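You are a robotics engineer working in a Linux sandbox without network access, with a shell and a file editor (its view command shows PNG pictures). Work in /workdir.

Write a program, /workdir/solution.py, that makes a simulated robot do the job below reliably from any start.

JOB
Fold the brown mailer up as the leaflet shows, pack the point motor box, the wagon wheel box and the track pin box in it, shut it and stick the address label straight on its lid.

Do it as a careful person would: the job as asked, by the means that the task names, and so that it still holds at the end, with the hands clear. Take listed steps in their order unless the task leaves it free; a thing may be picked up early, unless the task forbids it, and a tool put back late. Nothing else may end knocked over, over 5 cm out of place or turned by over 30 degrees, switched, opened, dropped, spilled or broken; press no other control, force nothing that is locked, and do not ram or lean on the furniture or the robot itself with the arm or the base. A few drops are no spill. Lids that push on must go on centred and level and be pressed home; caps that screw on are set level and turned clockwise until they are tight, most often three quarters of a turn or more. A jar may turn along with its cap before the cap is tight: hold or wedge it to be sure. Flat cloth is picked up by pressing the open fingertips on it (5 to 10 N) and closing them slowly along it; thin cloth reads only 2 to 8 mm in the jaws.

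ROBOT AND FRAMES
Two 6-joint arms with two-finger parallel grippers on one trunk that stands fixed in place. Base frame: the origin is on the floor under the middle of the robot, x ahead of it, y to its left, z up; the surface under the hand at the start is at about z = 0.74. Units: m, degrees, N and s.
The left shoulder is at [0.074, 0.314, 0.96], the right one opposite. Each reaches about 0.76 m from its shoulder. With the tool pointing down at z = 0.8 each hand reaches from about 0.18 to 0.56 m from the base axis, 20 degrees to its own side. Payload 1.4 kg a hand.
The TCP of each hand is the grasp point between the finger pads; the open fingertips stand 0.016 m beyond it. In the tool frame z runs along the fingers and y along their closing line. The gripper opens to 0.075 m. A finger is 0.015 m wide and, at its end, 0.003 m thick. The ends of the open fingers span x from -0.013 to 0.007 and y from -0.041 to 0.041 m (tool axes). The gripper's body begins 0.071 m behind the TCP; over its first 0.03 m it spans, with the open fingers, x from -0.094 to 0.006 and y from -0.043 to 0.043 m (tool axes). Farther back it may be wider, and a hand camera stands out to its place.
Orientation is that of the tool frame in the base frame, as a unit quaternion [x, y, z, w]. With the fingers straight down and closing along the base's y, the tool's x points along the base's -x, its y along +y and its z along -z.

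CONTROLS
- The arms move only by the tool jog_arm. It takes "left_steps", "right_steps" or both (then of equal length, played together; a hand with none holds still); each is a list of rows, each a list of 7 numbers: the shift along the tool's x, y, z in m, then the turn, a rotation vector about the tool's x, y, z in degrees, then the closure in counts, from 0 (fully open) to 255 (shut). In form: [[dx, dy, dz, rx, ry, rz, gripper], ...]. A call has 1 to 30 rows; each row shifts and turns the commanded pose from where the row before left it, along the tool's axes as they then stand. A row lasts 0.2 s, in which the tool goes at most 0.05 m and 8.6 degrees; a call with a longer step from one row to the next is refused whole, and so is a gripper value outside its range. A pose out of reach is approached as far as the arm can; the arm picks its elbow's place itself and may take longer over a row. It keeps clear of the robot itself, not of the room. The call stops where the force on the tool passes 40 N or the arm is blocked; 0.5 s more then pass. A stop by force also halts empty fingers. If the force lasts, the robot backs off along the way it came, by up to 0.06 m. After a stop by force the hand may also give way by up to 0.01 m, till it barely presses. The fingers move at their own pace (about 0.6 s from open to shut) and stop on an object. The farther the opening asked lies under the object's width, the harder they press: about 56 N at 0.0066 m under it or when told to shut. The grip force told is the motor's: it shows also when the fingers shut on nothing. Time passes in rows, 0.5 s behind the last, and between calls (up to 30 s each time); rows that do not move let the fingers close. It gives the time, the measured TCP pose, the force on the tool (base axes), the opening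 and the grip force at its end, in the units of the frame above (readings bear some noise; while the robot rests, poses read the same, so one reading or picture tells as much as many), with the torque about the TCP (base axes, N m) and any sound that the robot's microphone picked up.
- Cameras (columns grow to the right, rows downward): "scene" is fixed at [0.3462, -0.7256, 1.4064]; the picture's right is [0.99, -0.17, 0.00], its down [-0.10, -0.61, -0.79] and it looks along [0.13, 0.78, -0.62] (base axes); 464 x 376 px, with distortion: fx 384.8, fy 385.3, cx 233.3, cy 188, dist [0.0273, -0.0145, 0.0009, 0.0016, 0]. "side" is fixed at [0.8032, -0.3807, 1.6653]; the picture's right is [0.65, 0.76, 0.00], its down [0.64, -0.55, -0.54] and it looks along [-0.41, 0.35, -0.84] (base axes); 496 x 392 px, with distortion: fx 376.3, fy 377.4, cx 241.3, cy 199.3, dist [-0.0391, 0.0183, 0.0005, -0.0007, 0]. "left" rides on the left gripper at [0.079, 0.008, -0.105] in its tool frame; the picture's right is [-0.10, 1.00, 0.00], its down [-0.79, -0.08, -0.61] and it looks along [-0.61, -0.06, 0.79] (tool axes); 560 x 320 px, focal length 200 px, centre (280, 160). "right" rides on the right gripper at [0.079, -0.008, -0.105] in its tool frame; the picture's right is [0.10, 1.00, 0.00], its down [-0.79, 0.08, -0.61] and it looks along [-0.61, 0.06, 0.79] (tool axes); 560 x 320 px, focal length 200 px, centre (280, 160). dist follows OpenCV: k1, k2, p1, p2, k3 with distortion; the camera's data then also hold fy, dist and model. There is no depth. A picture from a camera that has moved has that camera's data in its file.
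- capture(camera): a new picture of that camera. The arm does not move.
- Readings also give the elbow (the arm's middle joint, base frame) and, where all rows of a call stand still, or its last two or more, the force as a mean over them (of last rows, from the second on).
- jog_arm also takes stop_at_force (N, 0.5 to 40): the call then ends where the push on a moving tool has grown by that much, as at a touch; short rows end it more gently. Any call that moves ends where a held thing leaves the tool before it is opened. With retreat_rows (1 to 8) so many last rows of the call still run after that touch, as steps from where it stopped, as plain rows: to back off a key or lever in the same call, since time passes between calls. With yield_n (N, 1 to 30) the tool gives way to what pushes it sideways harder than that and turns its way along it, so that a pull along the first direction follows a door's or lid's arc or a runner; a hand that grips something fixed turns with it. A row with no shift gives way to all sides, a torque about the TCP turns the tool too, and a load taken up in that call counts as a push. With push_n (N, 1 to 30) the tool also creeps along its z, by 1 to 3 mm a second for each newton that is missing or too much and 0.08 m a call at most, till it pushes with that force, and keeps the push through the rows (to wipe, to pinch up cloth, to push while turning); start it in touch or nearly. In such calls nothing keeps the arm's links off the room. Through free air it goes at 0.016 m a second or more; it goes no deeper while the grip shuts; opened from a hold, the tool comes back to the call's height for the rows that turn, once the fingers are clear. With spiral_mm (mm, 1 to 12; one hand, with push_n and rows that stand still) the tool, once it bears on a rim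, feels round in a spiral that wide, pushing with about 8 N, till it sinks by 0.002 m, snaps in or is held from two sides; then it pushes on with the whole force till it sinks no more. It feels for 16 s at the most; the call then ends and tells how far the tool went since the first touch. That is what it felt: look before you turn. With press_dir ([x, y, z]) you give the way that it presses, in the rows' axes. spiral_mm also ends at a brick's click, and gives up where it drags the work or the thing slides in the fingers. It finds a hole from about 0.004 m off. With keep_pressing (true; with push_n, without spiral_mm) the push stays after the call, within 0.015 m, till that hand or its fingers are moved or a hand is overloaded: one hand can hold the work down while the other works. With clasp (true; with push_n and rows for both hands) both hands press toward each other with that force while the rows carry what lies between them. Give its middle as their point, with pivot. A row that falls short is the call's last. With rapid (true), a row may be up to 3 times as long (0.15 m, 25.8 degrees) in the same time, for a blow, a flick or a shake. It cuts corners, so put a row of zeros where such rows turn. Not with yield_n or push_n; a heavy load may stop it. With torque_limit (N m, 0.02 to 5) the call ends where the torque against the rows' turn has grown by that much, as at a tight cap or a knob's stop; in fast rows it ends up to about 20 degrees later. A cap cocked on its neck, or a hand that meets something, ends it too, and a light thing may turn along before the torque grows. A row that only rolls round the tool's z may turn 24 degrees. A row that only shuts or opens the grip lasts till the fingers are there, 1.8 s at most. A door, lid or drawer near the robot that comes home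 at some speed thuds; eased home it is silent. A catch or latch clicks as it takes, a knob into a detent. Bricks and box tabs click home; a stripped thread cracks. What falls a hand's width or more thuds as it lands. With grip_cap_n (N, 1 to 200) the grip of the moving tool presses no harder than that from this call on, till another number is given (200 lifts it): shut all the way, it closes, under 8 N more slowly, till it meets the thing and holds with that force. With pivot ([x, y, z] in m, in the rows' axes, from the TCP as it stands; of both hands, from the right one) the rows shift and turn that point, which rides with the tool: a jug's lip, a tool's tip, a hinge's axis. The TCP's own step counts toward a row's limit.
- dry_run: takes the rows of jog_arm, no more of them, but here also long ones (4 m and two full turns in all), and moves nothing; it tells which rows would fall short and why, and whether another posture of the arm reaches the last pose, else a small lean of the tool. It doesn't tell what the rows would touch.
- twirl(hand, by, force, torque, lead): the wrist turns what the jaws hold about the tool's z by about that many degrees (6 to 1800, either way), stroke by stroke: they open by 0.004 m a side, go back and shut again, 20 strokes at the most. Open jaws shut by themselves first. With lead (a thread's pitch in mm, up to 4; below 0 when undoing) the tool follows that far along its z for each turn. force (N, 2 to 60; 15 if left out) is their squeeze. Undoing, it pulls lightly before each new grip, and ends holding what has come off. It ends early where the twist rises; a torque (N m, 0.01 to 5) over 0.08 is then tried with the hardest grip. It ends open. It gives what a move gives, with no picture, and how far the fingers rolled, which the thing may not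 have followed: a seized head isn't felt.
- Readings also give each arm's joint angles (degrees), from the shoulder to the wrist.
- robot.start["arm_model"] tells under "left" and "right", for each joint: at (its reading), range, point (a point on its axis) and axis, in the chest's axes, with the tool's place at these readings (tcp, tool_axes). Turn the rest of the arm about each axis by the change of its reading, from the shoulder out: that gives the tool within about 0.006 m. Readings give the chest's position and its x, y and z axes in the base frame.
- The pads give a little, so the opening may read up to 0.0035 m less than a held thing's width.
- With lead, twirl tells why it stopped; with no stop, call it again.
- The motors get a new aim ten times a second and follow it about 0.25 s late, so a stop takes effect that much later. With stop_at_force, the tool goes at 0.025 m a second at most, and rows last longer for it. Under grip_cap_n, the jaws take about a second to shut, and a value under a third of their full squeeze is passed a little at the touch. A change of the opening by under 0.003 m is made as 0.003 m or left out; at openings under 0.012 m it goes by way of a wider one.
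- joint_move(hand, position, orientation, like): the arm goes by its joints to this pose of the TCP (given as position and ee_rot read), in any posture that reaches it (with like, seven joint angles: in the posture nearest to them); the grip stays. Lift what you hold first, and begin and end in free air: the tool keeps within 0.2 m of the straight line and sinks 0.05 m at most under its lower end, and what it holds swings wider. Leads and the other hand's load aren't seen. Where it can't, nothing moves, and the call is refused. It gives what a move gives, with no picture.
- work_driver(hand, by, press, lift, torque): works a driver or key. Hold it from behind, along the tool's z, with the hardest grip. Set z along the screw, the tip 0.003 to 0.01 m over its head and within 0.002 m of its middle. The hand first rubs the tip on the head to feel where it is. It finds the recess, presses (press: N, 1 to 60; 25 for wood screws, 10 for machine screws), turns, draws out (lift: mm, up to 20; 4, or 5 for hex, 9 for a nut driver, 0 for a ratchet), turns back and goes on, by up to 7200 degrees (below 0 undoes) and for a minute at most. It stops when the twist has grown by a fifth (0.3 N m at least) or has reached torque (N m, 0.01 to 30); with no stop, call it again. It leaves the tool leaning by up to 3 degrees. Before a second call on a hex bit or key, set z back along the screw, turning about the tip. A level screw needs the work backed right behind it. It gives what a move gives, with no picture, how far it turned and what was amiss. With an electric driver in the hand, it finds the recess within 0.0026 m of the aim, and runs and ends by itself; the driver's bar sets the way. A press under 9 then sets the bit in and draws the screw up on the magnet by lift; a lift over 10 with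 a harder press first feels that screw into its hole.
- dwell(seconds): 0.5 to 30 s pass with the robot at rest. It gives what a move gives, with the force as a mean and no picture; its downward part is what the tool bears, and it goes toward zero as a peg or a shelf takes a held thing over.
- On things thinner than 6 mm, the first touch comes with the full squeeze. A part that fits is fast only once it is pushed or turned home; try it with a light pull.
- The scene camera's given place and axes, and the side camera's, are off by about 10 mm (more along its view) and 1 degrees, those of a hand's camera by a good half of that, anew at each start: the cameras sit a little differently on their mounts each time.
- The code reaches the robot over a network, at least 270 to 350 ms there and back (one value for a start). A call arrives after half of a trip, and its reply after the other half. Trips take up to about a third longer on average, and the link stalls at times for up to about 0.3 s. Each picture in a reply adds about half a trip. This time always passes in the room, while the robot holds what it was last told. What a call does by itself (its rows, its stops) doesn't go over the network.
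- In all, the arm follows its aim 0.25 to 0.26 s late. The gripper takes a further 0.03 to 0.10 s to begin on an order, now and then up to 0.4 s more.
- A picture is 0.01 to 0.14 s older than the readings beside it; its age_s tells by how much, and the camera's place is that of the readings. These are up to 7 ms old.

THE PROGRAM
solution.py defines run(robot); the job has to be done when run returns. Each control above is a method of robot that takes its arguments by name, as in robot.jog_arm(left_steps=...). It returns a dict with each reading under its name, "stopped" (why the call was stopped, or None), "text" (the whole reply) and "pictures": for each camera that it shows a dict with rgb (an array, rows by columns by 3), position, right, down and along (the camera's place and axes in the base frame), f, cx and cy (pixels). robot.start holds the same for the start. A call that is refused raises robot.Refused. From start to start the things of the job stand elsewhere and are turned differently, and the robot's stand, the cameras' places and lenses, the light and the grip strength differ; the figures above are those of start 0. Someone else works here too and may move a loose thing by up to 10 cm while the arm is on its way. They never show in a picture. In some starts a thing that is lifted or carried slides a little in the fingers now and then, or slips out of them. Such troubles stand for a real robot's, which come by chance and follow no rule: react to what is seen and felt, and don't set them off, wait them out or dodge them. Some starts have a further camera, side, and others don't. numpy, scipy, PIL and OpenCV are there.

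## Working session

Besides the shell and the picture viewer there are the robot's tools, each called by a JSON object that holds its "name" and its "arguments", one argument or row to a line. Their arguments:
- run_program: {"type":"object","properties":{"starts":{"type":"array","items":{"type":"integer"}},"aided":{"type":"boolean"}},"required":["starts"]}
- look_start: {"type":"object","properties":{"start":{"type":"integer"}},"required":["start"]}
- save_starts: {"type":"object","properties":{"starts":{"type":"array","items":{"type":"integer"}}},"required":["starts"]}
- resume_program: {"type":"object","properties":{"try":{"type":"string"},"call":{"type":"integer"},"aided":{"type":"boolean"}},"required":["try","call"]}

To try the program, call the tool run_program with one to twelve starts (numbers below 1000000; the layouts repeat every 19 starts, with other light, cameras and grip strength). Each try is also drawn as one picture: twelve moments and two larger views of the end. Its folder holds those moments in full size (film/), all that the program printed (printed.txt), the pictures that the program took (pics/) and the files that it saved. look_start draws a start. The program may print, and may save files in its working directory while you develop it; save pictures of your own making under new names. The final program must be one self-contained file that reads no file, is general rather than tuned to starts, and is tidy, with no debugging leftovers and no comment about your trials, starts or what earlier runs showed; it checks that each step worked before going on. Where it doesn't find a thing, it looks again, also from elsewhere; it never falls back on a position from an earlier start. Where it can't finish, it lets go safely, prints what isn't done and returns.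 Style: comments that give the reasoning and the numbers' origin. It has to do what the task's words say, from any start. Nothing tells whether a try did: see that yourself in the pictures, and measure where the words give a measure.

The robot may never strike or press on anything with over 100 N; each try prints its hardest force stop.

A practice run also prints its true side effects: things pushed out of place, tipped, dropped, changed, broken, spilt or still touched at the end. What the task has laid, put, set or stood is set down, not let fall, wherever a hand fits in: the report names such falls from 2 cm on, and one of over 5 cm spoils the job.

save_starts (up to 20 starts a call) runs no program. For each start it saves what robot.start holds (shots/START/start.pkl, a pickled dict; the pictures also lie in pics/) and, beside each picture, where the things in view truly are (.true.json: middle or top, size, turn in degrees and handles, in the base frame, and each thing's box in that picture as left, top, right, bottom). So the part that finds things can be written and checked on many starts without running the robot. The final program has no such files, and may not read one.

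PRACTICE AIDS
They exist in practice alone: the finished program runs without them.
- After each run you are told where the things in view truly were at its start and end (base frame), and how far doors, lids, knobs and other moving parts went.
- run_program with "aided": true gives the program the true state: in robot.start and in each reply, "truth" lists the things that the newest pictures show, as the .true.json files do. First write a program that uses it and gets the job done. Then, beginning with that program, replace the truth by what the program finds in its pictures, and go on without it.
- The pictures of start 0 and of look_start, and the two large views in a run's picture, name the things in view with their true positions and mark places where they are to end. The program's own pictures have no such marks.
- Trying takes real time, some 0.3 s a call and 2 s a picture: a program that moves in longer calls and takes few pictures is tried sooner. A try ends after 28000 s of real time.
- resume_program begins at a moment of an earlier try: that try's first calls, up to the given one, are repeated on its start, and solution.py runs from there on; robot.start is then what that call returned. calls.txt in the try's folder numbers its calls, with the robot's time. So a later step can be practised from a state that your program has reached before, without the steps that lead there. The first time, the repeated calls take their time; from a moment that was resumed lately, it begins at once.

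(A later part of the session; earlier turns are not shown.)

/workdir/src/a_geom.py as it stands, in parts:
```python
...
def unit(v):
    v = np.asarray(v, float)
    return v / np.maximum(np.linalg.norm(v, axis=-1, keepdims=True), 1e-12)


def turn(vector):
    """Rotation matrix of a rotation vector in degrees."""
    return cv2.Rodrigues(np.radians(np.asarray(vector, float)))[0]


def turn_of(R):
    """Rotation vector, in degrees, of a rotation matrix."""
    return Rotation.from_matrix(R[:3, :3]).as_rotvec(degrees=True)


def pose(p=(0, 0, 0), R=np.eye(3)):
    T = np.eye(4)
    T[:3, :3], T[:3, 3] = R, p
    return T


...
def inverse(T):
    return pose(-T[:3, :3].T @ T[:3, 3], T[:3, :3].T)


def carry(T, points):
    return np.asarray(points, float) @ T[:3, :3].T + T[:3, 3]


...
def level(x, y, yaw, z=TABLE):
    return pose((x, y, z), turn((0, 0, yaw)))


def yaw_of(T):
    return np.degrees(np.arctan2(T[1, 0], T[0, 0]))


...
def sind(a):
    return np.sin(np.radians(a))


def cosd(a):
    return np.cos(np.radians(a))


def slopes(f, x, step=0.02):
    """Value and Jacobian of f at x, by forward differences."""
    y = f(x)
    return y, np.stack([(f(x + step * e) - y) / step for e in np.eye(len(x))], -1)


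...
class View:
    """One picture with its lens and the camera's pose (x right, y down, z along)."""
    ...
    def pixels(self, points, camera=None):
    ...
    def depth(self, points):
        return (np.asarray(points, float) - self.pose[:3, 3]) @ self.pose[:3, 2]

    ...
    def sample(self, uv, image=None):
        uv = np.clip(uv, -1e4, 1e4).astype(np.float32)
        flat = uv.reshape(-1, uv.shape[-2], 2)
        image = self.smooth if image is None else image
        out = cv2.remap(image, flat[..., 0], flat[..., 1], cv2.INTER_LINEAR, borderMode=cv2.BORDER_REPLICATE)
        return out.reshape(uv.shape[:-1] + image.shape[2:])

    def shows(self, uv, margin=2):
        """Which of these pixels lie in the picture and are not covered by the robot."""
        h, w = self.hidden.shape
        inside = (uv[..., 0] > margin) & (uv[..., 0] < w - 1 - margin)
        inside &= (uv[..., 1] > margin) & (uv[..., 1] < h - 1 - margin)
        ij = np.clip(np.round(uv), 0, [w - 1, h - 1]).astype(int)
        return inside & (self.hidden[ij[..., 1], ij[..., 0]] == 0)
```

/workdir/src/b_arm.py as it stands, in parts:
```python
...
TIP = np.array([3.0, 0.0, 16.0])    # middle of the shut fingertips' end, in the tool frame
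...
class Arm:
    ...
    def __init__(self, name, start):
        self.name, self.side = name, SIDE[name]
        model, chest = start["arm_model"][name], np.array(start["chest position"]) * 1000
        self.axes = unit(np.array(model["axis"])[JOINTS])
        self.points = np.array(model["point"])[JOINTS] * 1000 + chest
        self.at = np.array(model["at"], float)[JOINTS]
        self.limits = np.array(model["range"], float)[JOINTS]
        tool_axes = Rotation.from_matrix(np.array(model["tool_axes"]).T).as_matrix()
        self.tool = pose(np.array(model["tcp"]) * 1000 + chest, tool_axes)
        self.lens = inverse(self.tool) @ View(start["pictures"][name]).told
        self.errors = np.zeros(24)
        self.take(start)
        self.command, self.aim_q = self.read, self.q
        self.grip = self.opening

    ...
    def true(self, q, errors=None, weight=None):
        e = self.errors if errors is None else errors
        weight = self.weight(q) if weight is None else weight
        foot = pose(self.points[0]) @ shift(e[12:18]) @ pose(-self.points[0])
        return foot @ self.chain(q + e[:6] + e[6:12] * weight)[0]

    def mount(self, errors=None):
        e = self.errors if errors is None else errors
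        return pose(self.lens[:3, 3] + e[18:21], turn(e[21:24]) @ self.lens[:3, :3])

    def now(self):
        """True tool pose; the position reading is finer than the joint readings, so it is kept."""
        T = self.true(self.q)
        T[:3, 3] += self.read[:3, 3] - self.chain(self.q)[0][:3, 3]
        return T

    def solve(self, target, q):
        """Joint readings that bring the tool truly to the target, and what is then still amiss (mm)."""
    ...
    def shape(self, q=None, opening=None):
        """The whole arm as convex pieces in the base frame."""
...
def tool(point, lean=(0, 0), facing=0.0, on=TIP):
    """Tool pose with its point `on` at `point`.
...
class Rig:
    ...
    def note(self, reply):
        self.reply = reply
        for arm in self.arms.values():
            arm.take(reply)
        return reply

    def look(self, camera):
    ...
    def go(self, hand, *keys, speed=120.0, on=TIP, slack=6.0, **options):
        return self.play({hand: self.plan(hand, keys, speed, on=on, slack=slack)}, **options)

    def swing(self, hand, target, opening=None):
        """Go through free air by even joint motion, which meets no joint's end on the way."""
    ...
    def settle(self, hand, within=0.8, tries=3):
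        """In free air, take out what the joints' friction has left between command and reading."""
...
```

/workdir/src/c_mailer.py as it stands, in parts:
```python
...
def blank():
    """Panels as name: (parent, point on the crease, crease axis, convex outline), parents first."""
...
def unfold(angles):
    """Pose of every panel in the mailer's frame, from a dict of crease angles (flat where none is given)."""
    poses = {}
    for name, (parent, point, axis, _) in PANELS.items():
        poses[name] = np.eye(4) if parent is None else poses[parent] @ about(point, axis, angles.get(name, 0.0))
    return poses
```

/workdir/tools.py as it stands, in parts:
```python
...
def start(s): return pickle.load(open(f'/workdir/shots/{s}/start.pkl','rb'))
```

```bash
cd /workdir; cat > src/d_see.py <<'EOF'


# ---------------------------------------------------------------- seeing the mailer

def rim_points(spacing=5.0):
    """Points along every panel's outline: panel number, flat position, outward normal."""
    rows = []
    for k, (_, _, _, outline) in enumerate(PANELS.values()):
        for a, b in zip(outline, np.roll(outline, -1, 0)):
            length = np.linalg.norm(b - a) - 4      # corners are left out: they blur
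            count, along = int(np.ceil(length / spacing)), unit(b - a)
            rows += [(k, *(a + along * (2 + (i + 0.5) * length / count)), 0, along[1], -along[0], 0)
                     for i in range(count if length > 4 else 0)]
    rows = np.array(rows)
    rows = rows[(rows[:, 1] > -128) | (abs(rows[:, 2]) > 13)]   # the front wall's thumb notch
    return rows[:, 0].astype(int), rows[:, 1:4], rows[:, 4:7]


RIM_PANEL, RIM_AT, RIM_OUT = rim_points()


def hangs_on(panel, crease):
    return panel == crease or panel is not None and hangs_on(PANELS[panel][0], crease)


MOVED_BY = np.array([[hangs_on(p, c) for c in CREASES] for p in PANELS], float)


class Mailer:
    """Where the mailer is and how far each crease is folded."""

    def __init__(self, frame, angles=None):
        self.frame, self.angles = frame, {**dict.fromkeys(CREASES, 0.0), **(angles or {})}

    def copy(self):
        return Mailer(self.frame.copy(), self.angles)

    def panels(self):
        return np.array([self.frame @ T for T in unfold(self.angles).values()])

    def hits(self, eye, points):
        """How far along each ray from the eye through a point it meets each panel: 1 at the point, inf never."""
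        out = np.full((len(points), len(PANELS)), np.inf)
        for k, (T, (_, _, _, outline)) in enumerate(zip(self.panels(), PANELS.values())):
            e, p = carry(inverse(T), eye), carry(inverse(T), points)
            sides = unit(np.roll(outline, -1, 0) - outline) @ [[0, -1], [1, 0]]
            for z in (0.3, CARD - 0.3):
                t = (z - e[2]) / np.where(abs(p[:, 2] - e[2]) < 1e-9, 1e-9, p[:, 2] - e[2])
                spot = e[:2] + t[:, None] * (p - e)[:, :2]
                inside = (spot @ sides.T - (outline * sides).sum(1)).max(1) < 0.3
                out[:, k] = np.minimum(out[:, k], np.where(inside & (t > 0), t, np.inf))
        return out

    def outline_in(self, view):
        """The rim points in sight: index, place, pixel, outward direction in the picture, and if card lies behind."""
        T = self.panels()[RIM_PANEL]
        R, eye = T[:, :3, :3], view.pose[:3, 3]
        low = np.einsum("nij,nj->ni", R, RIM_AT) + T[:, :3, 3]
        out, up = np.einsum("nij,nj->ni", R, RIM_OUT), R[:, :, 2]
        # Of a cut edge's two lines the outline is the far one where the cut faces the camera.
        above, facing = ((eye - low) * up).sum(1) > CARD / 2, ((eye - low) * out).sum(1) > 0
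        X = low + up * CARD * (above != facing)[:, None]
        uv = view.pixels(X)
        along = view.pixels(X + np.cross(up, out)) - uv
        normal = unit(along) @ [[0, -1], [1, 0]]
        outward = ((view.pixels(X + out) - uv) * normal).sum(1)
        normal *= np.sign(outward)[:, None]
        scale = view.depth(X) / view.f[0]       # mm a pixel
        ok = (view.depth(X) > 25) & view.shows(uv) & (np.linalg.norm(along, axis=1) * scale > 0.25)
        index = np.flatnonzero(ok)
        X, uv, normal, scale = X[ok], uv[ok], normal[ok], scale[ok]
        side = (normal @ view.pose[:3, :2].T) * scale[:, None]
        distance = np.linalg.norm(X - eye, axis=1)
        inner, outer = self.hits(eye, X - 0.5 * side), self.hits(eye, X + 3.5 * side)
        inner[np.arange(len(X)), RIM_PANEL[index]] = np.inf
        clear = (1 - inner.min(1)) * distance < 5
        beyond = (outer.min(1) - 1) * distance
        return index[clear], X[clear], uv[clear], normal[clear], beyond[clear]


def peaks(score):
    """Place of each row's highest value, to a fraction of a sample, and that value."""
    k = np.clip(score.argmax(1), 1, score.shape[1] - 2)
    a, b, c = (score[np.arange(len(k)), k + i] for i in (-1, 0, 1))
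    return k + np.clip(0.5 * (a - c) / np.minimum(a - 2 * b + c, -1e-6), -1, 1), b


def card_edges(view, mailer, reach):
    """Look along the normals of the expected outline for the step from brown card to anything greyer."""
    index, X, uv, normal, beyond = mailer.outline_in(view)
    keep = np.isinf(beyond)
    index, X, uv, normal = index[keep], X[keep], uv[keep], normal[keep]
    if not len(index):
        return index, X, uv, normal, 0
    steps = np.arange(-reach - 3, reach + 3.01, 0.5)
    line = uv[:, None] + normal[:, None] * steps[:, None]
    rgb, shown = view.sample(line), view.shows(line)
    redness = rgb[..., 0] - rgb[..., 2]
    tint = redness / (rgb.sum(-1) + 10)
    # Card is about 0.2 redder than the grey table by this measure, whatever the light's cast.
    usable = (tint[:, :-12] - tint[:, 12:] > 0.07) & shown[:, :-12] & shown[:, 12:]
    at, strength = peaks((redness[:, 4:-8] - redness[:, 8:-4]) * usable)
    offset = -reach + 0.5 * at
    ok = (strength > 4) & (abs(offset) < reach - 0.3)
    return index[ok], X[ok], uv[ok] + normal[ok] * offset[ok, None], normal[ok], len(ok)


def fit_mailer(views, mailer, loose, creases=None, shake=(0.8, 0.25), reaches=(12, 7, 4, 2.5, 2.5)):
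    """Move the model until its outline lies on the card's edges in the views.

    loose: spreads of the frame's six freedoms; creases: spread of each angle that may change;
    shake: how far each camera may be off (mm, degrees). Returns the model with its support noted.
    """
    creases = creases or {}
    columns = [CREASES.index(c) for c in creases]
    spread = np.r_[loose, list(creases.values()), np.tile(np.repeat(shake, 3), len(views))] + 1e-6
    x, first, told = np.zeros(len(spread)), 6 + len(columns), [v.pose for v in views]

    def place():
        frame = pose(mailer.frame[:3, 3] + x[:3], turn(x[3:6]) @ mailer.frame[:3, :3])
        for i, (view, T) in enumerate(zip(views, told)):
            d = x[first + 6 * i:first + 6 * i + 6]
            view.pose = pose(T[:3, 3] + d[:3], turn(d[3:]) @ T[:3, :3])
        return Mailer(frame, {**mailer.angles, **{c: mailer.angles[c] + a for c, a in zip(creases, x[6:])}})

    for reach in reaches:
        model = place()
        found = [card_edges(v, model, reach) for v in views]
        panels = model.panels()
        local = [np.einsum("nij,nj->ni", np.linalg.inv(panels)[RIM_PANEL[f[0]]], np.c_[f[1], np.ones(len(f[1]))]) for f in found]
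        for _ in range(3):
            model = place()
            panels = model.panels()
            rows, misses = [], []
            for i, (view, (index, _, seen, normal, _)) in enumerate(zip(views, found)):
                X = np.einsum("nij,nj->ni", panels[RIM_PANEL[index]], local[i])[:, :3]
                uv = view.pixels(X)
                pull = np.stack([((view.pixels(X + e) - uv) * normal).sum(1) for e in np.eye(3)], -1)
                J = np.zeros((len(X), len(x)))
                J[:, :3], J[:, 3:6] = pull, np.radians(np.cross(X - model.frame[:3, 3], pull))
                for j, k in enumerate(columns):
                    _, point, axis, _ = PANELS[CREASES[k]]
                    lever = np.cross(X - carry(panels[k + 1], point), pull) @ (panels[k + 1][:3, :3] @ axis)
                    J[:, 6 + j] = np.radians(lever) * MOVED_BY[RIM_PANEL[index], k]
                J[:, first + 6 * i:first + 6 * i + 6] = -np.c_[pull, np.radians(np.cross(X - view.pose[:3, 3], pull))]
                rows.append(J)
                misses.append(((seen - uv) * normal).sum(1))
            J, miss = np.vstack(rows), np.concatenate(misses)
            width = reach / 4       # neighbouring points err alike, hence the generous 2.5 below
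            weight = 1 / (1 + (miss / width) ** 2) / (2.5 * width) ** 2
            H = J.T @ (J * weight[:, None]) + np.diag(spread ** -2)
            x += np.linalg.solve(H, J.T @ (weight * miss) - x / spread ** 2)
    model = place()
    model.cameras = [v.pose for v in views]
    for view, T in zip(views, told):
        view.pose = T
    model.information = H
    model.doubt = dict(zip(("x", "y", "z", "roll", "pitch", "yaw", *creases), np.sqrt(np.diag(np.linalg.inv(H)))))
    model.met = int((abs(miss) < 1).sum())
    model.share = model.met / max(sum(f[4] for f in found), 1)
    return model


# ---------------------------------------------------------------- calibration

def finger_edges(opening):
    """Points on the fingers' outline, its direction there, and the way out in the picture."""
    rows = []
    for s in (-1, 1):
        lines = [(0, 1, 8, 1), (1, 2, 12, 1)] + ([(3, 4, 8, -1)] if opening > 55 else [])
        for a, b, count, way in lines:
            for t in np.linspace(0.1, 0.85, count):
                point = FINGER[a] + (FINGER[b] - FINGER[a]) * t + (0, opening / 2, 0)
                rows.append((*point * (1, s, 1), *unit(FINGER[b] - FINGER[a]) * (1, s, 1), way * s, 0))
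        rows += [(*(FINGER[0] * (1, 0.6, 1) + (0, opening / 2, 0)) * (1, s, 1), 0, 1, 0, 0, -1)] * 2
    return np.split(np.array(rows), (3, 6), axis=1)


def finger_offset(arm, views):
    """How far the camera sits off its told place on the hand, from where it sees the dark fingers."""
    lines = []
    for view in views:
        X, along, way = finger_edges(view.opening)
        normal = unit(view.pixels(X + along, arm.lens) - view.pixels(X, arm.lens)) @ [[0, -1], [1, 0]]
        lines.append((view, X, normal * np.sign((normal * way).sum(1))[:, None]))

    def contrast(view, uv, normal):
        return view.sample(uv + 0.75 * normal)[..., 0] - view.sample(uv - 0.75 * normal)[..., 0]

    grid = np.stack(np.meshgrid(*[np.arange(-16.5, 17, 1.5)] * 3), -1).reshape(-1, 3)
    score = sum(np.tanh(contrast(v, v.pixels(X - grid[:, None], arm.lens), n) / 20).sum(1) for v, X, n in lines[:3])
    offset = grid[score.argmax()]
    for reach in (3, 2, 1.5):
        steps, rows, misses = np.arange(-reach, reach + 0.01, 0.25), [], []
        for view, X, normal in lines:
            uv, J = slopes(lambda d: view.pixels(X - d, arm.lens), offset)
            at, strength = peaks(contrast(view, uv[:, None] + normal[:, None] * steps[:, None], normal[:, None]))
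            rows.append(np.einsum("ni,nij->nj", normal, J)[strength > 15])
            misses.append((0.25 * at - reach)[strength > 15])
        J, miss = np.vstack(rows), np.concatenate(misses)
        weight = 1 / (1 + (3 * miss / reach) ** 2)
        offset = offset + np.linalg.solve(J.T @ (J * weight[:, None]) + 0.01 * np.eye(3), J.T @ (weight * miss))
    return offset


def sight(view, mailer):
    """The camera's pose in the flat blank's frame and its covariance, or None where the fit is poor."""
    fit = fit_mailer([view], mailer, np.zeros(6), shake=(15, 3), reaches=(22, 14, 8, 4, 2.5, 2.5))
    if fit.met < 60 or fit.share < 0.6:
        return None
    return view, inverse(mailer.frame) @ fit.cameras[0], np.linalg.inv(fit.information[6:, 6:])


def calibrate(rig, sights, frame):
    """Fit the blank's place and the errors of arms and fixed cameras to all sightings of the blank."""
    fingers = {h: finger_offset(a, [s[0] for s in sights if s[0].hand == h]) for h, a in rig.arms.items()}
    spread = np.r_[ERROR_SPREAD, ERROR_SPREAD, 50, 50, 10]
    expected = np.zeros(len(spread))
    for i, hand in enumerate(HANDS):
        expected[24 * i + 18:24 * i + 21], spread[24 * i + 18:24 * i + 21] = fingers[hand], 0.3
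    mine = [s for s in sights if s[0].hand]
    weights = [rig.arms[s[0].hand].weight(s[0].q) for s in mine]
    play = np.diag(np.r_[0.8, 0.8, 0.5, 0.15, 0.15, 0.15] ** 2)     # backlash and the readings' rounding
    scales = [np.linalg.inv(np.linalg.cholesky(s[2] + play)) for s in mine]

    def misses(x):
        out = []
        for (view, seen, _), weight, scale in zip(mine, weights, scales):
            arm, e = rig.arms[view.hand], x[24 * HANDS.index(view.hand):][:24]
            out.append(scale @ gap(arm.true(view.q, e, weight) @ arm.mount(e), frame @ level(*x[48:], 0) @ seen))
        return np.array(out)

    x = expected.copy()
    for round_ in range(4):
        miss, J = slopes(misses, x)
        trust = np.repeat(1 / (1 + (miss ** 2).sum(1) / 20) if round_ else np.ones(len(miss)), 6)
        J = J.reshape(-1, len(x))
        x -= np.linalg.solve(J.T @ (J * trust[:, None]) + np.diag(spread ** -2),
                             J.T @ (trust * miss.ravel()) + (x - expected) / spread ** 2)
    for i, hand in enumerate(HANDS):
        rig.arms[hand].errors = x[24 * i:24 * i + 24]
    frame = frame @ level(*x[48:], 0)
    for view, seen, _ in sights:
        if not view.hand:
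            d = inverse(view.told) @ frame @ seen
            rig.fixed[view.name] = np.r_[d[:3, 3], turn_of(d)]
    return frame, np.sqrt((miss ** 2).mean(1))
EOF
cat > dev.py <<'EOF'
"""dev helpers: loads src/*.py into one namespace, records calls, checkpoints"""
import glob, pickle, time, os, sys, traceback, types
lib=types.ModuleType('lib'); sys.modules['lib']=lib
for _f in sorted(glob.glob('/workdir/src/*.py')): exec(compile(open(_f).read(),_f,'exec'),lib.__dict__)
from lib import *
np.set_printoptions(precision=1,suppress=True,linewidth=170)
class Rec:
    def __init__(s,robot):
        s.r=robot; s.start=robot.start; s.Refused=robot.Refused; s.log=[('start',{},robot.start)]; s.f=open('log.txt','w'); s.n=0; s.T={}; s.snaps=[]
    def __getattr__(s,n):
        if n.startswith('__'): raise AttributeError(n)
        def f(**k):
            r=getattr(s.r,n)(**k); s.log.append((n,k,r)); s.n+=1
            if n=='capture':
                for t in r.get('truth',[]): s.T[t['name'].replace('brown mailer ','')]=dict(t,n=s.n)
            if r.get('stopped'): s.p('   STOP',s.n,r['stopped'][:110])
            for key in r:
                if 'sound' in key or 'hear' in key: s.p('   SOUND',s.n,key,r[key])
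            return r
        return f
    def save(s): pickle.dump(s.log,open('log.pkl','wb'))
    def p(s,*a): print(*[round(float(x),1) if isinstance(x,(float,np.floating)) else x for x in a],file=s.f,flush=True)
    def truth(s,since=0):
        short=lambda n:''.join(w[0] for w in n.split()[:-1]).upper()+n.split()[-1]
        out=[f"{short(n)}={t['now']:.0f}" for n,t in s.T.items() if 'now' in t and t['n']>since and abs(t['now'])>0.9]
        m=s.T.get('brown mailer')
        if m and m['n']>since: out.append(f"M={[round(c*1000) for c in m['centre']]},{m['yaw']+90:.0f},t{m['tilt']}")
        return ' '.join(out)
    def snap(s,tag,cams=('scene','side'),keep=None):
        n=s.n
        for c in cams:
            im=s.capture(camera=c)['pictures'][c]
            if keep is None or c in keep: s.snaps.append((tag,c,im))
        s.p(f'[{s.n}]',tag,s.truth(n))
    def check(s,tag,obj):
        rig=obj['rig']; rb=rig.robot; rig.robot=None
        pickle.dump((s.n,obj),open(f'ck_{tag}.pkl','wb')); rig.robot=rb; s.p('CHECK',tag,s.n)
    def resume(s,path):
        s.n,obj=pickle.load(open(path,'rb')); obj['rig'].robot=s; return obj
def sheet(snaps,centre,path,cols=4,size=380,span=330):
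    tiles=[]
    for tag,c,im in snaps:
        v=View(im);rgb=(255*(v.rgb/255.)**0.75).astype(np.uint8)
        if c in('scene','side'):
            u=v.pixels(np.array([centre]))[0];r=span/2*v.f[0]/v.depth(centre);k=size/2/r
            t=cv2.warpAffine(rgb,np.array([[k,0,size/2-k*u[0]],[0,k,size/2-k*u[1]]]),(size,size),flags=cv2.INTER_CUBIC)
        else:
            t=np.zeros((size,size,3),np.uint8);x=cv2.resize(rgb[::-1,::-1][20:,70:490],(size,size*300//420));t[:len(x)]=x
        cv2.putText(t,tag,(3,14),0,0.5,(255,255,0),1);tiles.append(t)
    if not tiles: return
    while len(tiles)%cols: tiles.append(0*tiles[0])
    cv2.imwrite(path,np.vstack([np.hstack(tiles[i:i+cols]) for i in range(0,len(tiles),cols)])[...,::-1])
def runner(body,robot,centre=(390,-15,780),**k):
    b=Rec(robot)
    try: body(b)
    except Exception: b.p(traceback.format_exc())
    finally:
        b.save(); sheet(b.snaps,np.array(getattr(b,'__dict__').get('centre',centre),float),'sheet.png',**k)
        os.system('cp log.txt /workdir/v/log.txt; cp sheet.png /workdir/v/sheet.png 2>/dev/null')
EOF
cat > solution.py <<'EOF'
import sys; sys.path.insert(0,'/workdir')
from dev import *
def body(b):
    rig=Rig(b); T={t['name']:t for t in b.start['truth']}['brown mailer']
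    M=Mailer(level(T['centre'][0]*1000,T['centre'][1]*1000,T['yaw']+90)); c=M.frame[:3,3]
    park=lambda h: rig.swing(h,tool((300,430*SIDE[h],950)))
    park('left'); S=[]
    for h in ('right','left'):
        s=SIDE[h]
        for dx,dy,z,lean,facing,op in ((0,0,170,(15,-15),-20,75),(-20,50,110,(0,0),0,0),(0,100,90,(10,-35),0,75),(40,-30,110,(30,-10),30,0),(0,20,100,(15,-15),-80,75),(-60,0,130,(20,5),-120,0),(60,40,80,(35,-25),-40,75)):
            rig.swing(h,tool(c+(dx,s*dy,z),(lean[0],s*lean[1]),s*facing),op); rig.note(b.dwell(seconds=0.5))
            v=rig.look(h); r=sight(v,M); b.p(h,rig.arms[h].q,r is not None)
            if r: S.append(r)
        park(h)
    for cam in rig.fixed:
        r=sight(rig.look(cam),M); b.p(cam,r is not None)
        if r: S.append(r)
    t=time.time(); M.frame,res=calibrate(rig,S,M.frame); b.p(M.frame[:3,3],yaw_of(M.frame),res,time.time()-t,rig.fixed)
    for h in HANDS: b.p(rig.arms[h].errors.round(2).tolist())
    for h in HANDS:
        a=rig.arms[h]; s=SIDE[h]
        for at,lean,f in (((0,0),(0,0),0),((-30,60*s),(20,-20*s),-60*s)):
            rig.swing(h,M.frame@tool((*at,60),lean,f),0); rig.go(h,M.frame@tool((*at,12),lean,f)); rig.settle(h); o=[]
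            for z in (8,4,0,-4):
                rig.go(h,M.frame@tool((*at,z),lean,f)); o.append((float(carry(inverse(M.frame)@a.now(),TIP)[2].round(1)),float(a.force[2])))
            b.p(h,o); rig.go(h,M.frame@tool((*at,60),lean,f))
        park(h)
    b.check('cal',dict(rig=rig,M=M))
def run(robot): runner(body,robot)
EOF
```

```text
(no output)
```

{"name": "run_program", "arguments": {
  "starts": [0],
  "aided": true
}}

```text
start 0: the program ran to its end; ended at 126 s after 88 calls; force stops 0; side effects: none; picture: runs/005_start0/film.png
truly, at the start (base frame, m): brown mailer middle [0.381, -0.015, 0.741], turned -89.0 degrees; point motor box middle [0.573, 0.393, 0.754], turned -5.0 degrees; brown mailer inside top [0.385, -0.015, 0.743], turned -89.0 degrees; wagon wheel box middle [0.565, 0.311, 0.754], turned -5.0 degrees; track pin box middle [0.557, 0.229, 0.754], turned -5.0 degrees; address label middle [0.507, -0.368, 0.815], turned -97.0 degrees; brown mailer right front ear middle [0.291, -0.131, 0.741], turned to -0.0 degrees (shut 90.0, open 0.0); brown mailer front wall middle [0.288, -0.016, 0.741], turned to 0.0 degrees (shut 90.0, open 0.0); brown mailer right outer wall middle [0.382, -0.145, 0.741], turned to -0.0 degrees (shut 90.0, open 0.0); brown mailer right wall top middle [0.383, -0.185, 0.741], turned to 0.0 degrees (shut 90.0, open 0.0); brown mailer right inner wall middle [0.383, -0.224, 0.741], turned to 0.0 degrees (shut 90.0, open 0.0); brown mailer right back ear middle [0.474, -0.13, 0.741], turned to 0.0 degrees (shut 90.0, open 0.0); brown mailer back wall middle [0.474, -0.014, 0.741], turned to -0.0 degrees (shut 90.0, open 0.0); brown mailer left front ear middle [0.288, 0.099, 0.741],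 turned to -0.0 degrees (shut 90.0, open 0.0); brown mailer left outer wall middle [0.38, 0.115, 0.741], turned to -0.0 degrees (shut 90.0, open 0.0); brown mailer left back ear middle [0.472, 0.101, 0.741], turned to 0.0 degrees (shut 90.0, open 0.0)
truly, at the end (base frame, m): brown mailer middle [0.381, -0.015, 0.742], turned -89.0 degrees; point motor box middle [0.573, 0.393, 0.754], turned -5.0 degrees; brown mailer inside top [0.385, -0.015, 0.743], turned -89.0 degrees; wagon wheel box middle [0.565, 0.311, 0.754], turned -5.0 degrees; track pin box middle [0.557, 0.229, 0.754], turned -5.0 degrees; address label middle [0.507, -0.368, 0.815], turned -97.0 degrees; label feeder middle [0.55, -0.373, 0.777], turned -97.0 degrees; brown mailer right inner wall middle [0.383, -0.224, 0.742], turned to -0.0 degrees (shut 90.0, open 0.0); brown mailer right wall top middle [0.383, -0.185, 0.742], turned to -0.0 degrees (shut 90.0, open 0.0); brown mailer left inner wall middle [0.379, 0.194, 0.742], turned to -0.0 degrees (shut 90.0, open 0.0); order board middle [0.565, 0.313, 0.743], turned -5.0 degrees; brown mailer right outer wall middle [0.383, -0.145, 0.742], turned to 0.0 degrees (shut 90.0, open 0.0); brown mailer left wall top middle [0.38, 0.155, 0.742], turned to -0.0 degrees (shut 90.0, open 0.0); brown mailer right front ear middle [0.291, -0.131, 0.742], turned to 0.0 degrees (shut 90.0, open 0.0); brown mailer left outer wall middle [0.38, 0.115, 0.742], turned to 0.0 degrees (shut 90.0, open 0.0); brown mailer right back ear middle [0.474, -0.13, 0.742], turned to 0.0 degrees (shut 90.0, open 0.0)
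truly, parts that move: brown mailer right front ear turns from 90 (shut) to 0 (open) degrees: -0 at the start, -0 to -0 on the way, 0 at the end; brown mailer front wall turns from 90 (shut) to 0 (open) degrees: 0 at the start, 0 to 0 on the way, 0 at the end; brown mailer right outer wall turns from 90 (shut) to 0 (open) degrees: -0 at the start, -0 to -0 on the way, 0 at the end; brown mailer right wall top turns from 90 (shut) to 0 (open) degrees: 0 at the start, 0 to 0 on the way, -0 at the end; brown mailer right inner wall turns from 90 (shut) to 0 (open) degrees: 0 at the start, 0 to 0 on the way, -0 at the end; brown mailer right back ear turns from 90 (shut) to 0 (open) degrees: 0 at the start, 0 to 0 on the way, 0 at the end; brown mailer back wall turns from 90 (shut) to 0 (open) degrees: -0 at the start, -0 to -0 on the way, -0 at the end; brown mailer left front ear turns from 90 (shut) to 0 (open) degrees: -0 at the start, -0 to -0 on the way, 0 at the end
```

```bash
cd /workdir; cat v/log.txt
```

```text
right [38.6 24.3 87.8 47.  88.2 19.2] True
right [34.2 36.3 82.4 61.2 90.1 33.8] True
right [ 13.   22.3 118.2  20.   59.1  18.6] True
right [ 40.6  26.3 103.4  20.7 101.4  67.3] True
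right [ 43.1  24.7 104.5  29.6  89.5 -36.6] True
right [ 62.3  27.4  97.4  49.8 109.6 -58.3] True
right [ 32.6  22.7 122.   -7.3  88.   -6.9] True
left [41.6 28.9 80.4 49.8 88.7 21.4] True
left [37.3 40.5 75.4 64.1 89.9 37. ] True
left [ 17.9  23.2 117.1  17.9  60.7  23.9] True
left [ 43.4  30.7  96.6  23.1 102.5  69.5] True
left [ 46.2  28.8  98.2  31.6  90.6 -33.5] True
left [ 64.5  33.2  88.5  53.8 109.9 -56.1] True
left [ 36.6  25.6 116.9  -4.8  90.8  -4.2] True
scene True
side True
[376.8 -18.  740. ] -0.1 [0.6 0.7 0.4 0.8 0.8 0.5 0.5 0.4 0.5 0.5 0.9 1.  0.4 0.7] 0.7 {'scene': array([-16.6,   2.8,  -8.8,  -0.2,   0.9,  -0.3]), 'side': array([-0.8, -0.3,  6.4,  0.2,  0.6,  0.7])}
[0.17, 0.51, 0.29, -0.34, -0.83, 1.03, 0.0, -0.02, 0.06, 0.39, 0.45, 0.04, -0.8, 2.62, 0.15, 0.35, -0.89, -0.08, 6.22, -0.04, -0.34, 0.21, 0.16, -0.15]
[-0.9, 1.0, -0.1, 1.77, -1.9, 0.86, 0.0, -0.02, 0.1, 0.34, 0.3, 0.02, 0.83, -2.6, -0.49, -0.22, -1.07, -0.4, 2.85, 2.15, 5.15, 0.23, 0.18, -0.2]
left [(6.5, -1.7), (5.0, 4.6), (4.2, 9.4), (3.4, 10.7)]
left [(10.6, 0.2), (5.7, -0.3), (4.3, 9.5), (3.0, 26.0)]
right [(8.8, 0.6), (4.9, 1.0), (3.6, 5.1), (2.7, 10.4)]
right [(8.8, 1.6), (5.1, 3.7), (3.9, 20.1), (1.1, 31.4)]
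CHECK cal 88
```

```bash
cd /workdir; sed -i 's/^FINGER = .*/FINGER = np.array([[7.7, 1.6, 10.6], [7.7, 6.3, -15.5], [7.6, 23.9, -57.5], [-1.7, -1.1, 13.6], [-36.8, 0.4, -26.1]])/' src/b_arm.py
cat > solution.py <<'EOF'
import sys; sys.path.insert(0,'/workdir')
from dev import *
def body(b):
    o=b.resume('/workdir/runs/005_start0/ck_cal.pkl'); rig=o['rig']; M=o['M']; F=M.frame
    for a in rig.arms.values(): a.errors[20]-=2
    L,R=rig.arms['left'],rig.arms['right']
    def st(tag,h='right',snap=False):
        a=rig.arms[h]; n=b.n
        if snap: b.snap(tag,('scene','side'),keep=('scene',))
        else: b.capture(camera='scene')
        b.p(tag,carry(inverse(F)@a.now(),TIP),a.force,b.truth(n))
    rig.swing('left',F@tool((0,55,60),(15,-20),-40),0); rig.go('left',F@tool((0,55,-5),(15,-20),-40),speed=60); st('hold','left')
    P=lambda y,z,l=35: F@tool((0,y,z),(0,l),0)
    rig.swing('right',P(-262,50),0); rig.go('right',P(-262,6)); rig.settle('right')
    rig.go('right',P(-262,-1)); st('down')
    rig.go('right',P(-238,-1),speed=30); st('in',snap=True)
    for a in (2,5,10,20,40,60,80,100,115):
        r=145 if a<20 else 135
        rig.go('right',P(-93.3-r*cosd(a),r*sind(a)),speed=40); st(f'a{a}',snap=a in(5,20,60,100,115))
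    for a in (100,80,60,40):
        rig.go('right',P(-93.3-135*cosd(a),135*sind(a)),speed=60); st(f'b{a}',snap=a in(80,40))
    rig.note(b.dwell(seconds=20)); st('wait')
def run(robot): runner(body,robot)
EOF
```

```text
(no output)
```

{"name": "resume_program", "arguments": {
  "try": "005_start0",
  "call": 88,
  "aided": true
}}

```text
start 0: the program ran to its end; ended at 191 s after 45 calls; force stops 1, the hardest at 43 N; side effects: parcel is still touched; picture: runs/006_start0/film.png
truly, at the start (base frame, m): brown mailer middle [0.381, -0.015, 0.741], turned -89.0 degrees; point motor box middle [0.573, 0.393, 0.754], turned -5.0 degrees; brown mailer inside top [0.385, -0.015, 0.743], turned -89.0 degrees; wagon wheel box middle [0.565, 0.311, 0.754], turned -5.0 degrees; track pin box middle [0.557, 0.229, 0.754], turned -5.0 degrees; address label middle [0.507, -0.368, 0.815], turned -97.0 degrees; brown mailer right front ear middle [0.291, -0.131, 0.741], turned to -0.0 degrees (shut 90.0, open 0.0); brown mailer front wall middle [0.288, -0.016, 0.741], turned to 0.0 degrees (shut 90.0, open 0.0); brown mailer right outer wall middle [0.382, -0.145, 0.741], turned to -0.0 degrees (shut 90.0, open 0.0); brown mailer right wall top middle [0.383, -0.185, 0.741], turned to 0.0 degrees (shut 90.0, open 0.0); brown mailer right inner wall middle [0.383, -0.224, 0.741], turned to 0.0 degrees (shut 90.0, open 0.0); brown mailer right back ear middle [0.474, -0.13, 0.741], turned to 0.0 degrees (shut 90.0, open 0.0); brown mailer back wall middle [0.474, -0.014, 0.741], turned to -0.0 degrees (shut 90.0, open 0.0); brown mailer left front ear middle [0.288, 0.099, 0.741], turned to -0.0 degrees (shut 90.0, open 0.0); brown mailer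 left outer wall middle [0.38, 0.115, 0.741], turned to -0.0 degrees (shut 90.0, open 0.0); brown mailer left back ear middle [0.472, 0.101, 0.741], turned to 0.0 degrees (shut 90.0, open 0.0)
truly, at the end (base frame, m): brown mailer middle [0.382, -0.015, 0.741], turned -90.0 degrees; point motor box middle [0.573, 0.393, 0.754], turned -5.0 degrees; brown mailer inside top [0.386, -0.015, 0.743], turned -90.0 degrees; wagon wheel box middle [0.565, 0.311, 0.754], turned -5.0 degrees; track pin box middle [0.557, 0.229, 0.754], turned -5.0 degrees; address label middle [0.458, -0.373, 0.741], turned -96.0 degrees; brown mailer left outer wall middle [0.381, 0.115, 0.742], turned to 0.0 degrees (shut 90.0, open 0.0); brown mailer right inner wall middle [0.383, -0.224, 0.742], turned to -0.0 degrees (shut 90.0, open 0.0); brown mailer right wall top middle [0.383, -0.185, 0.742], turned to -0.0 degrees (shut 90.0, open 0.0); brown mailer left front ear middle [0.289, 0.099, 0.742], turned to 0.0 degrees (shut 90.0, open 0.0); brown mailer left back ear middle [0.472, 0.101, 0.742], turned to 0.0 degrees (shut 90.0, open 0.0); brown mailer front wall middle [0.289, -0.016, 0.742], turned to 0.0 degrees (shut 90.0, open 0.0); brown mailer back wall middle [0.475, -0.015, 0.741], turned to 0.0 degrees (shut 90.0, open 0.0); brown mailer left wall top middle [0.38, 0.155, 0.742], turned to -0.0 degrees (shut 90.0, open 0.0); brown mailer right outer wall middle [0.383, -0.145, 0.742], turned to 0.0 degrees (shut 90.0, open 0.0); brown mailer left inner wall middle [0.38, 0.194, 0.742], turned to -0.0 degrees (shut 90.0, open 0.0)
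truly, parts that move: brown mailer right front ear turns from 90 (shut) to 0 (open) degrees: -0 at the start, -0 to -0 on the way, 0 at the end; brown mailer front wall turns from 90 (shut) to 0 (open) degrees: 0 at the start, 0 to 0 on the way, 0 at the end; brown mailer right outer wall turns from 90 (shut) to 0 (open) degrees: -0 at the start, -0 to -0 on the way, 0 at the end; brown mailer right wall top turns from 90 (shut) to 0 (open) degrees: 0 at the start, 0 to 0 on the way, -0 at the end; brown mailer right inner wall turns from 90 (shut) to 0 (open) degrees: 0 at the start, 0 to 0 on the way, -0 at the end; brown mailer right back ear turns from 90 (shut) to 0 (open) degrees: 0 at the start, 0 to 0 on the way, 0 at the end; brown mailer back wall turns from 90 (shut) to 0 (open) degrees: -0 at the start, -0 to -0 on the way, 0 at the end; brown mailer left front ear turns from 90 (shut) to 0 (open) degrees: -0 at the start, -0 to -0 on the way, 0 at the end
```

```bash
cd /workdir; grep -v '^\[' v/log.txt
```

```text
hold [-0.3 54.6  3.3] [-3.2  4.7 17. ] M=[381, -15, 741],1,t0
   STOP 93 stopped in row 2 (right hand): the force on the tool passed its limit at 43 N (the readings are from after the
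down [   3.  -262.2    2.3] [-0.7 -0.6  2.1] M=[381, -15, 741],1,t0
in [   3.9 -249.9    1.4] [  2.4 -11.9  13.3] M=[381, -15, 741],1,t0
a2 [   1.8 -244.9    3.2] [ 0.1 -3.7  2.6] M=[381, -15, 741],0,t0
a5 [   1.5 -240.7   10.2] [ 1.4 -0.2 -0.4] M=[381, -15, 741],0,t0
a10 [   1.2 -238.5   22.6] [ 1.   0.1 -0.9] M=[381, -15, 741],0,t0
a20 [   1.8 -221.8   44.3] [ 0.2 -0.2 -0.7] M=[381, -15, 741],0,t0
a40 [   1.8 -199.5   85.1] [-0.8  0.8 -1. ] M=[381, -15, 741],0,t0
a60 [   0.8 -162.5  114.4] [-0.9 -0.4 -0.4] M=[381, -15, 741],0,t0
a80 [  -0.4 -116.7  131.9] [-0.6  0.6  0. ] M=[381, -15, 741],0,t0
a100 [ -0.4 -70.1 133.6] [-1.1  0.4 -0.5] M=[381, -15, 741],0,t0
a115 [ -0.2 -37.  123. ] [-1.1 -0.6 -0.3] M=[382, -15, 741],0,t0
b100 [  2.9 -69.1 133.2] [1.2 0.1 0.1] M=[382, -15, 741],0,t0
b80 [   2.5 -117.4  131.7] [ 0.4  0.9 -0.5] M=[382, -15, 741],0,t0
b60 [   2.  -159.9  118.6] [-0.3  0.1  1.3] M=[382, -15, 741],0,t0
b40 [   1.3 -197.3   88.2] [-0.4 -0.1  0.6] M=[382, -15, 741],0,t0
wait [   0.5 -197.4   87.5] [-0.1  0.1  0.4] M=[382, -15, 741],0,t0
```

View /workdir/v/sheet.png

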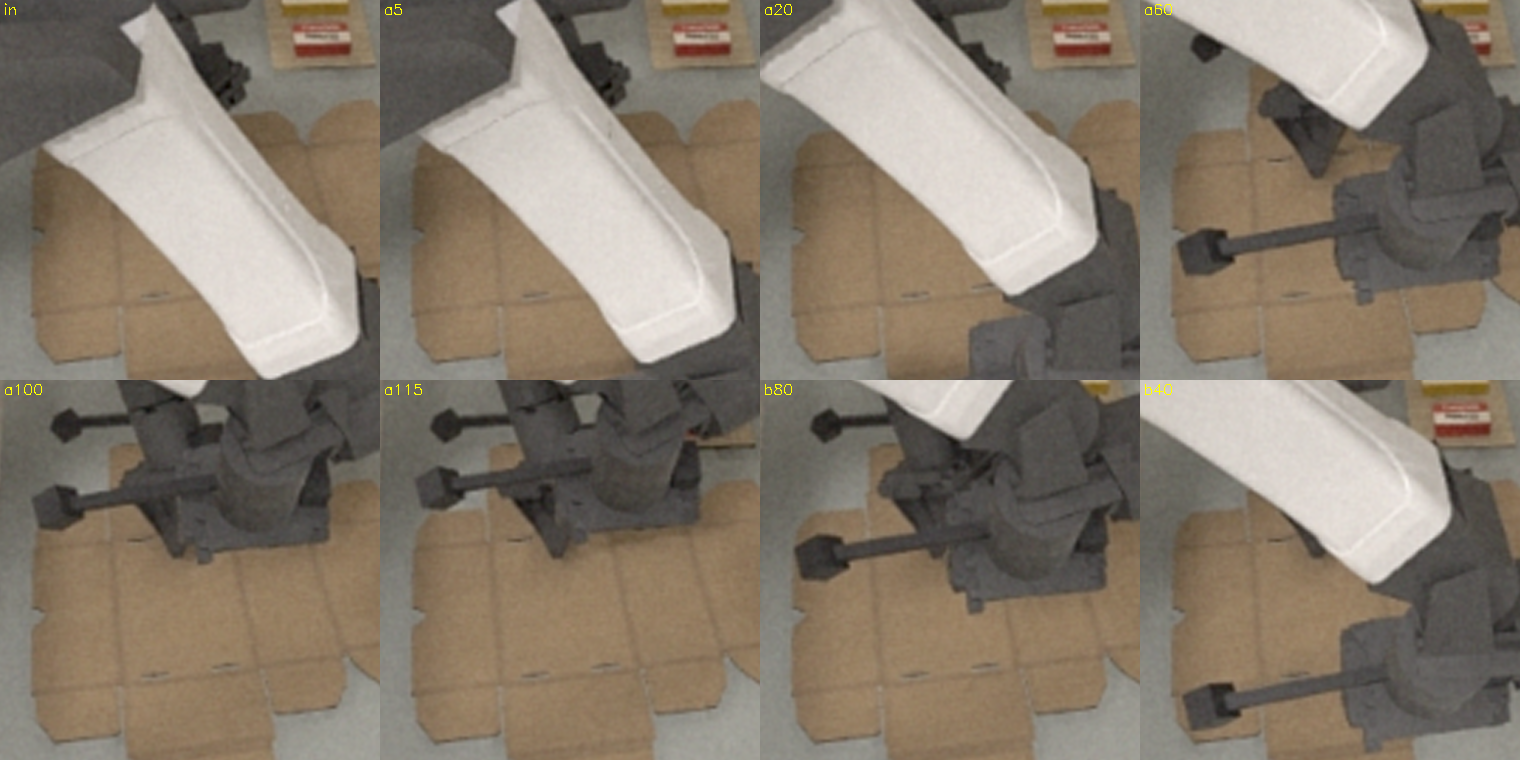

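```bash
cd /workdir; cat > solution.py <<'EOF'
import sys; sys.path.insert(0,'/workdir')
from dev import *
def body(b):
    o=b.resume('/workdir/runs/005_start0/ck_cal.pkl'); rig=o['rig']; M=o['M']; F=M.frame
    for a in rig.arms.values(): a.errors[20]-=2
    def st(tag,h='left',on=TIP,cam=True):
        a=rig.arms[h]; n=b.n
        if cam: b.capture(camera='left')
        b.p(tag,carry(inverse(F)@a.now(),on),a.force,b.truth(n))
    rig.swing('right',F@tool((0,-55,60),(15,20),40),0); rig.go('right',F@tool((0,-55,-3),(15,20),40),speed=60); st('hold','right')
    rig.swing('left',F@tool((0,255,60)),0)
    for name,op,lean,facing,on in (('c0',0,0,0,(3,-2,16)),('c12',0,12,0,(3,-2,16)),('o10',75,10,0,(3,37.5,16)),('o25',75,25,0,(3,37.5,16)),('o45',75,45,0,(3,37.5,16)),('x8',0,8,90,(8,0,16)),('x20',0,20,90,(8,0,16)),('xo8',20,8,90,(8,0,16))):
        P=lambda y,z: F@tool((0,y,z),(0,-lean),facing,on)
        rig.go('left',(P(250,40),op)); rig.go('left',P(250,7)); rig.settle('left')
        rig.go('left',P(250,-2),P(237,-2),speed=30); st(name+' in',on=on,cam=False)
        rig.go('left',P(237,3),speed=10); st(name+' 3',on=on,cam=False)
        rig.go('left',P(237,15),speed=15); st(name+' 15',on=on); b.snap(name,('left',))
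        rig.go('left',P(260,15),P(260,40)); st(name+' off',on=on)
        if b.T['left outer wall']['now']+b.T['left wall top']['now']+b.T['left inner wall']['now']>1: break
def run(robot): runner(body,robot)
EOF
```

```text
(no output)
```

{"name": "resume_program", "arguments": {
  "try": "005_start0",
  "call": 88,
  "aided": true
}}

```text
start 0: the program ran to its end; ended at 147 s after 16 calls; force stops 0; side effects: parcel is still touched; picture: runs/007_start0/film.png
truly, at the start (base frame, m): brown mailer middle [0.381, -0.015, 0.741], turned -89.0 degrees; point motor box middle [0.573, 0.393, 0.754], turned -5.0 degrees; brown mailer inside top [0.385, -0.015, 0.743], turned -89.0 degrees; wagon wheel box middle [0.565, 0.311, 0.754], turned -5.0 degrees; track pin box middle [0.557, 0.229, 0.754], turned -5.0 degrees; address label middle [0.507, -0.368, 0.815], turned -97.0 degrees; brown mailer right front ear middle [0.291, -0.131, 0.741], turned to -0.0 degrees (shut 90.0, open 0.0); brown mailer front wall middle [0.288, -0.016, 0.741], turned to 0.0 degrees (shut 90.0, open 0.0); brown mailer right outer wall middle [0.382, -0.145, 0.741], turned to -0.0 degrees (shut 90.0, open 0.0); brown mailer right wall top middle [0.383, -0.185, 0.741], turned to 0.0 degrees (shut 90.0, open 0.0); brown mailer right inner wall middle [0.383, -0.224, 0.741], turned to 0.0 degrees (shut 90.0, open 0.0); brown mailer right back ear middle [0.474, -0.13, 0.741], turned to 0.0 degrees (shut 90.0, open 0.0); brown mailer back wall middle [0.474, -0.014, 0.741], turned to -0.0 degrees (shut 90.0, open 0.0); brown mailer left front ear middle [0.288, 0.099, 0.741], turned to -0.0 degrees (shut 90.0, open 0.0); brown mailer left outer wall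 middle [0.38, 0.115, 0.741], turned to -0.0 degrees (shut 90.0, open 0.0); brown mailer left back ear middle [0.472, 0.101, 0.741], turned to 0.0 degrees (shut 90.0, open 0.0)
truly, at the end (base frame, m): brown mailer middle [0.382, -0.015, 0.741], turned -89.0 degrees; point motor box middle [0.573, 0.393, 0.754], turned -5.0 degrees; brown mailer inside top [0.386, -0.015, 0.743], turned -89.0 degrees; wagon wheel box middle [0.565, 0.311, 0.754], turned -5.0 degrees; track pin box middle [0.557, 0.229, 0.754], turned -5.0 degrees; address label middle [0.507, -0.368, 0.815], turned -97.0 degrees; brown mailer right outer wall middle [0.383, -0.145, 0.742], turned to 0.0 degrees (shut 90.0, open 0.0); brown mailer left inner wall middle [0.38, 0.194, 0.743], turned to 1.0 degrees (shut 90.0, open 0.0); brown mailer left wall top middle [0.38, 0.155, 0.742], turned to 0.9 degrees (shut 90.0, open 0.0); brown mailer right front ear middle [0.291, -0.131, 0.742], turned to 0.0 degrees (shut 90.0, open 0.0); brown mailer right back ear middle [0.474, -0.129, 0.741], turned to 0.0 degrees (shut 90.0, open 0.0); brown mailer front wall middle [0.289, -0.016, 0.742], turned to 0.0 degrees (shut 90.0, open 0.0); brown mailer back wall middle [0.475, -0.014, 0.741], turned to 0.0 degrees (shut 90.0, open 0.0); brown mailer right wall top middle [0.383, -0.185, 0.742], turned to -0.0 degrees (shut 90.0, open 0.0); brown mailer left outer wall middle [0.38, 0.115, 0.741], turned to -0.0 degrees (shut 90.0, open 0.0); brown mailer right inner wall middle [0.384, -0.224, 0.742], turned to -0.0 degrees (shut 90.0, open 0.0)
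truly, parts that move: brown mailer right front ear turns from 90 (shut) to 0 (open) degrees: -0 at the start, -0 to -0 on the way, 0 at the end; brown mailer front wall turns from 90 (shut) to 0 (open) degrees: 0 at the start, 0 to 0 on the way, 0 at the end; brown mailer right outer wall turns from 90 (shut) to 0 (open) degrees: -0 at the start, -0 to -0 on the way, 0 at the end; brown mailer right wall top turns from 90 (shut) to 0 (open) degrees: 0 at the start, 0 to 0 on the way, -0 at the end; brown mailer right inner wall turns from 90 (shut) to 0 (open) degrees: 0 at the start, 0 to 0 on the way, -0 at the end; brown mailer right back ear turns from 90 (shut) to 0 (open) degrees: 0 at the start, 0 to 0 on the way, 0 at the end; brown mailer back wall turns from 90 (shut) to 0 (open) degrees: -0 at the start, -0 to -0 on the way, 0 at the end; brown mailer left front ear turns from 90 (shut) to 0 (open) degrees: -0 at the start, -0 to -0 on the way, -0 at the end
```

```bash
cd /workdir; grep -v '^\[' v/log.txt
```

```text
hold [ -0.5 -54.1   3.3] [-2.8 -3.9 16.9] M=[381, -15, 741],1,t0
c0 in [  0.2 243.8   0.5] [0.8 3.4 4.4] 
c0 3 [  0.3 244.2   2.9] [ 0.2  2.4 -0.9] 
c0 15 [  0.5 243.3  14.3] [-1.2  2.7 -0.8] LOwall=3 LIwall=2 LWtop=2 M=[382, -15, 741],1,t0
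c0 off [  0.8 261.8  39.2] [ 1.7 -0.3 -1.2] LIwall=1 M=[382, -15, 741],1,t0
```

```bash
cd /workdir; cat > solution.py <<'EOF'
import sys; sys.path.insert(0,'/workdir')
from dev import *
def body(b):
    o=b.resume('/workdir/runs/005_start0/ck_cal.pkl'); rig=o['rig']; M=o['M']; F=M.frame
    for a in rig.arms.values(): a.errors[20]-=2
    def st(tag,h='left',on=TIP,cams=('left',)):
        a=rig.arms[h]; n=b.n
        for c in cams: b.capture(camera=c)
        b.p(tag,carry(inverse(F)@a.now(),on),a.force,b.truth(n))
    rig.swing('right',F@tool((20,-125,60),(10,25),20),0); rig.go('right',F@tool((20,-125,-3),(10,25),20),speed=60); st('hold','right')
    P=lambda x,z,l=0: F@tool((x,45,z),(l,0),-90)
    A=lambda a,r,l=0: P(-56.5-r*cosd(a),1.5+r*sind(a),l)
    rig.swing('left',P(-137,60),0); rig.go('left',P(-137,7)); rig.settle('left')
    rig.go('left',P(-137,-2),P(-123,-2),speed=30); st('in')
    rig.go('left',P(-123,3),A(10,67),speed=15); st('10')
    rig.go('left',A(20,66,5),A(30,65,15),speed=25); st('30')
    rig.go('left',A(40,62,25),A(45,55,35),speed=25); st('45'); b.snap('45',('side','left'))
    rig.go('left',A(30,55,35),A(15,58,35),A(15,90,35)); st('off'); 
    for top in (70,90,110,130,150):
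        rig.go('left',A(12,90,35),A(12,58,35),*[A(a,58,min(50,max(35,a-70))) for a in range(20,top+1,10)],speed=60); rig.note(b.dwell(seconds=0.5)); st(f'{top}')
        if top in(110,150): b.snap(f'{top}',('side','left'))
        rig.go('left',*[A(a,58,min(50,max(35,a-70))) for a in range(top,15,-10)],A(15,90,35)); st('  off')
    rig.note(b.dwell(seconds=30)); st('wait'); b.snap('end',('side','left'))
def run(robot): runner(body,robot)
EOF
```

```text
(no output)
```

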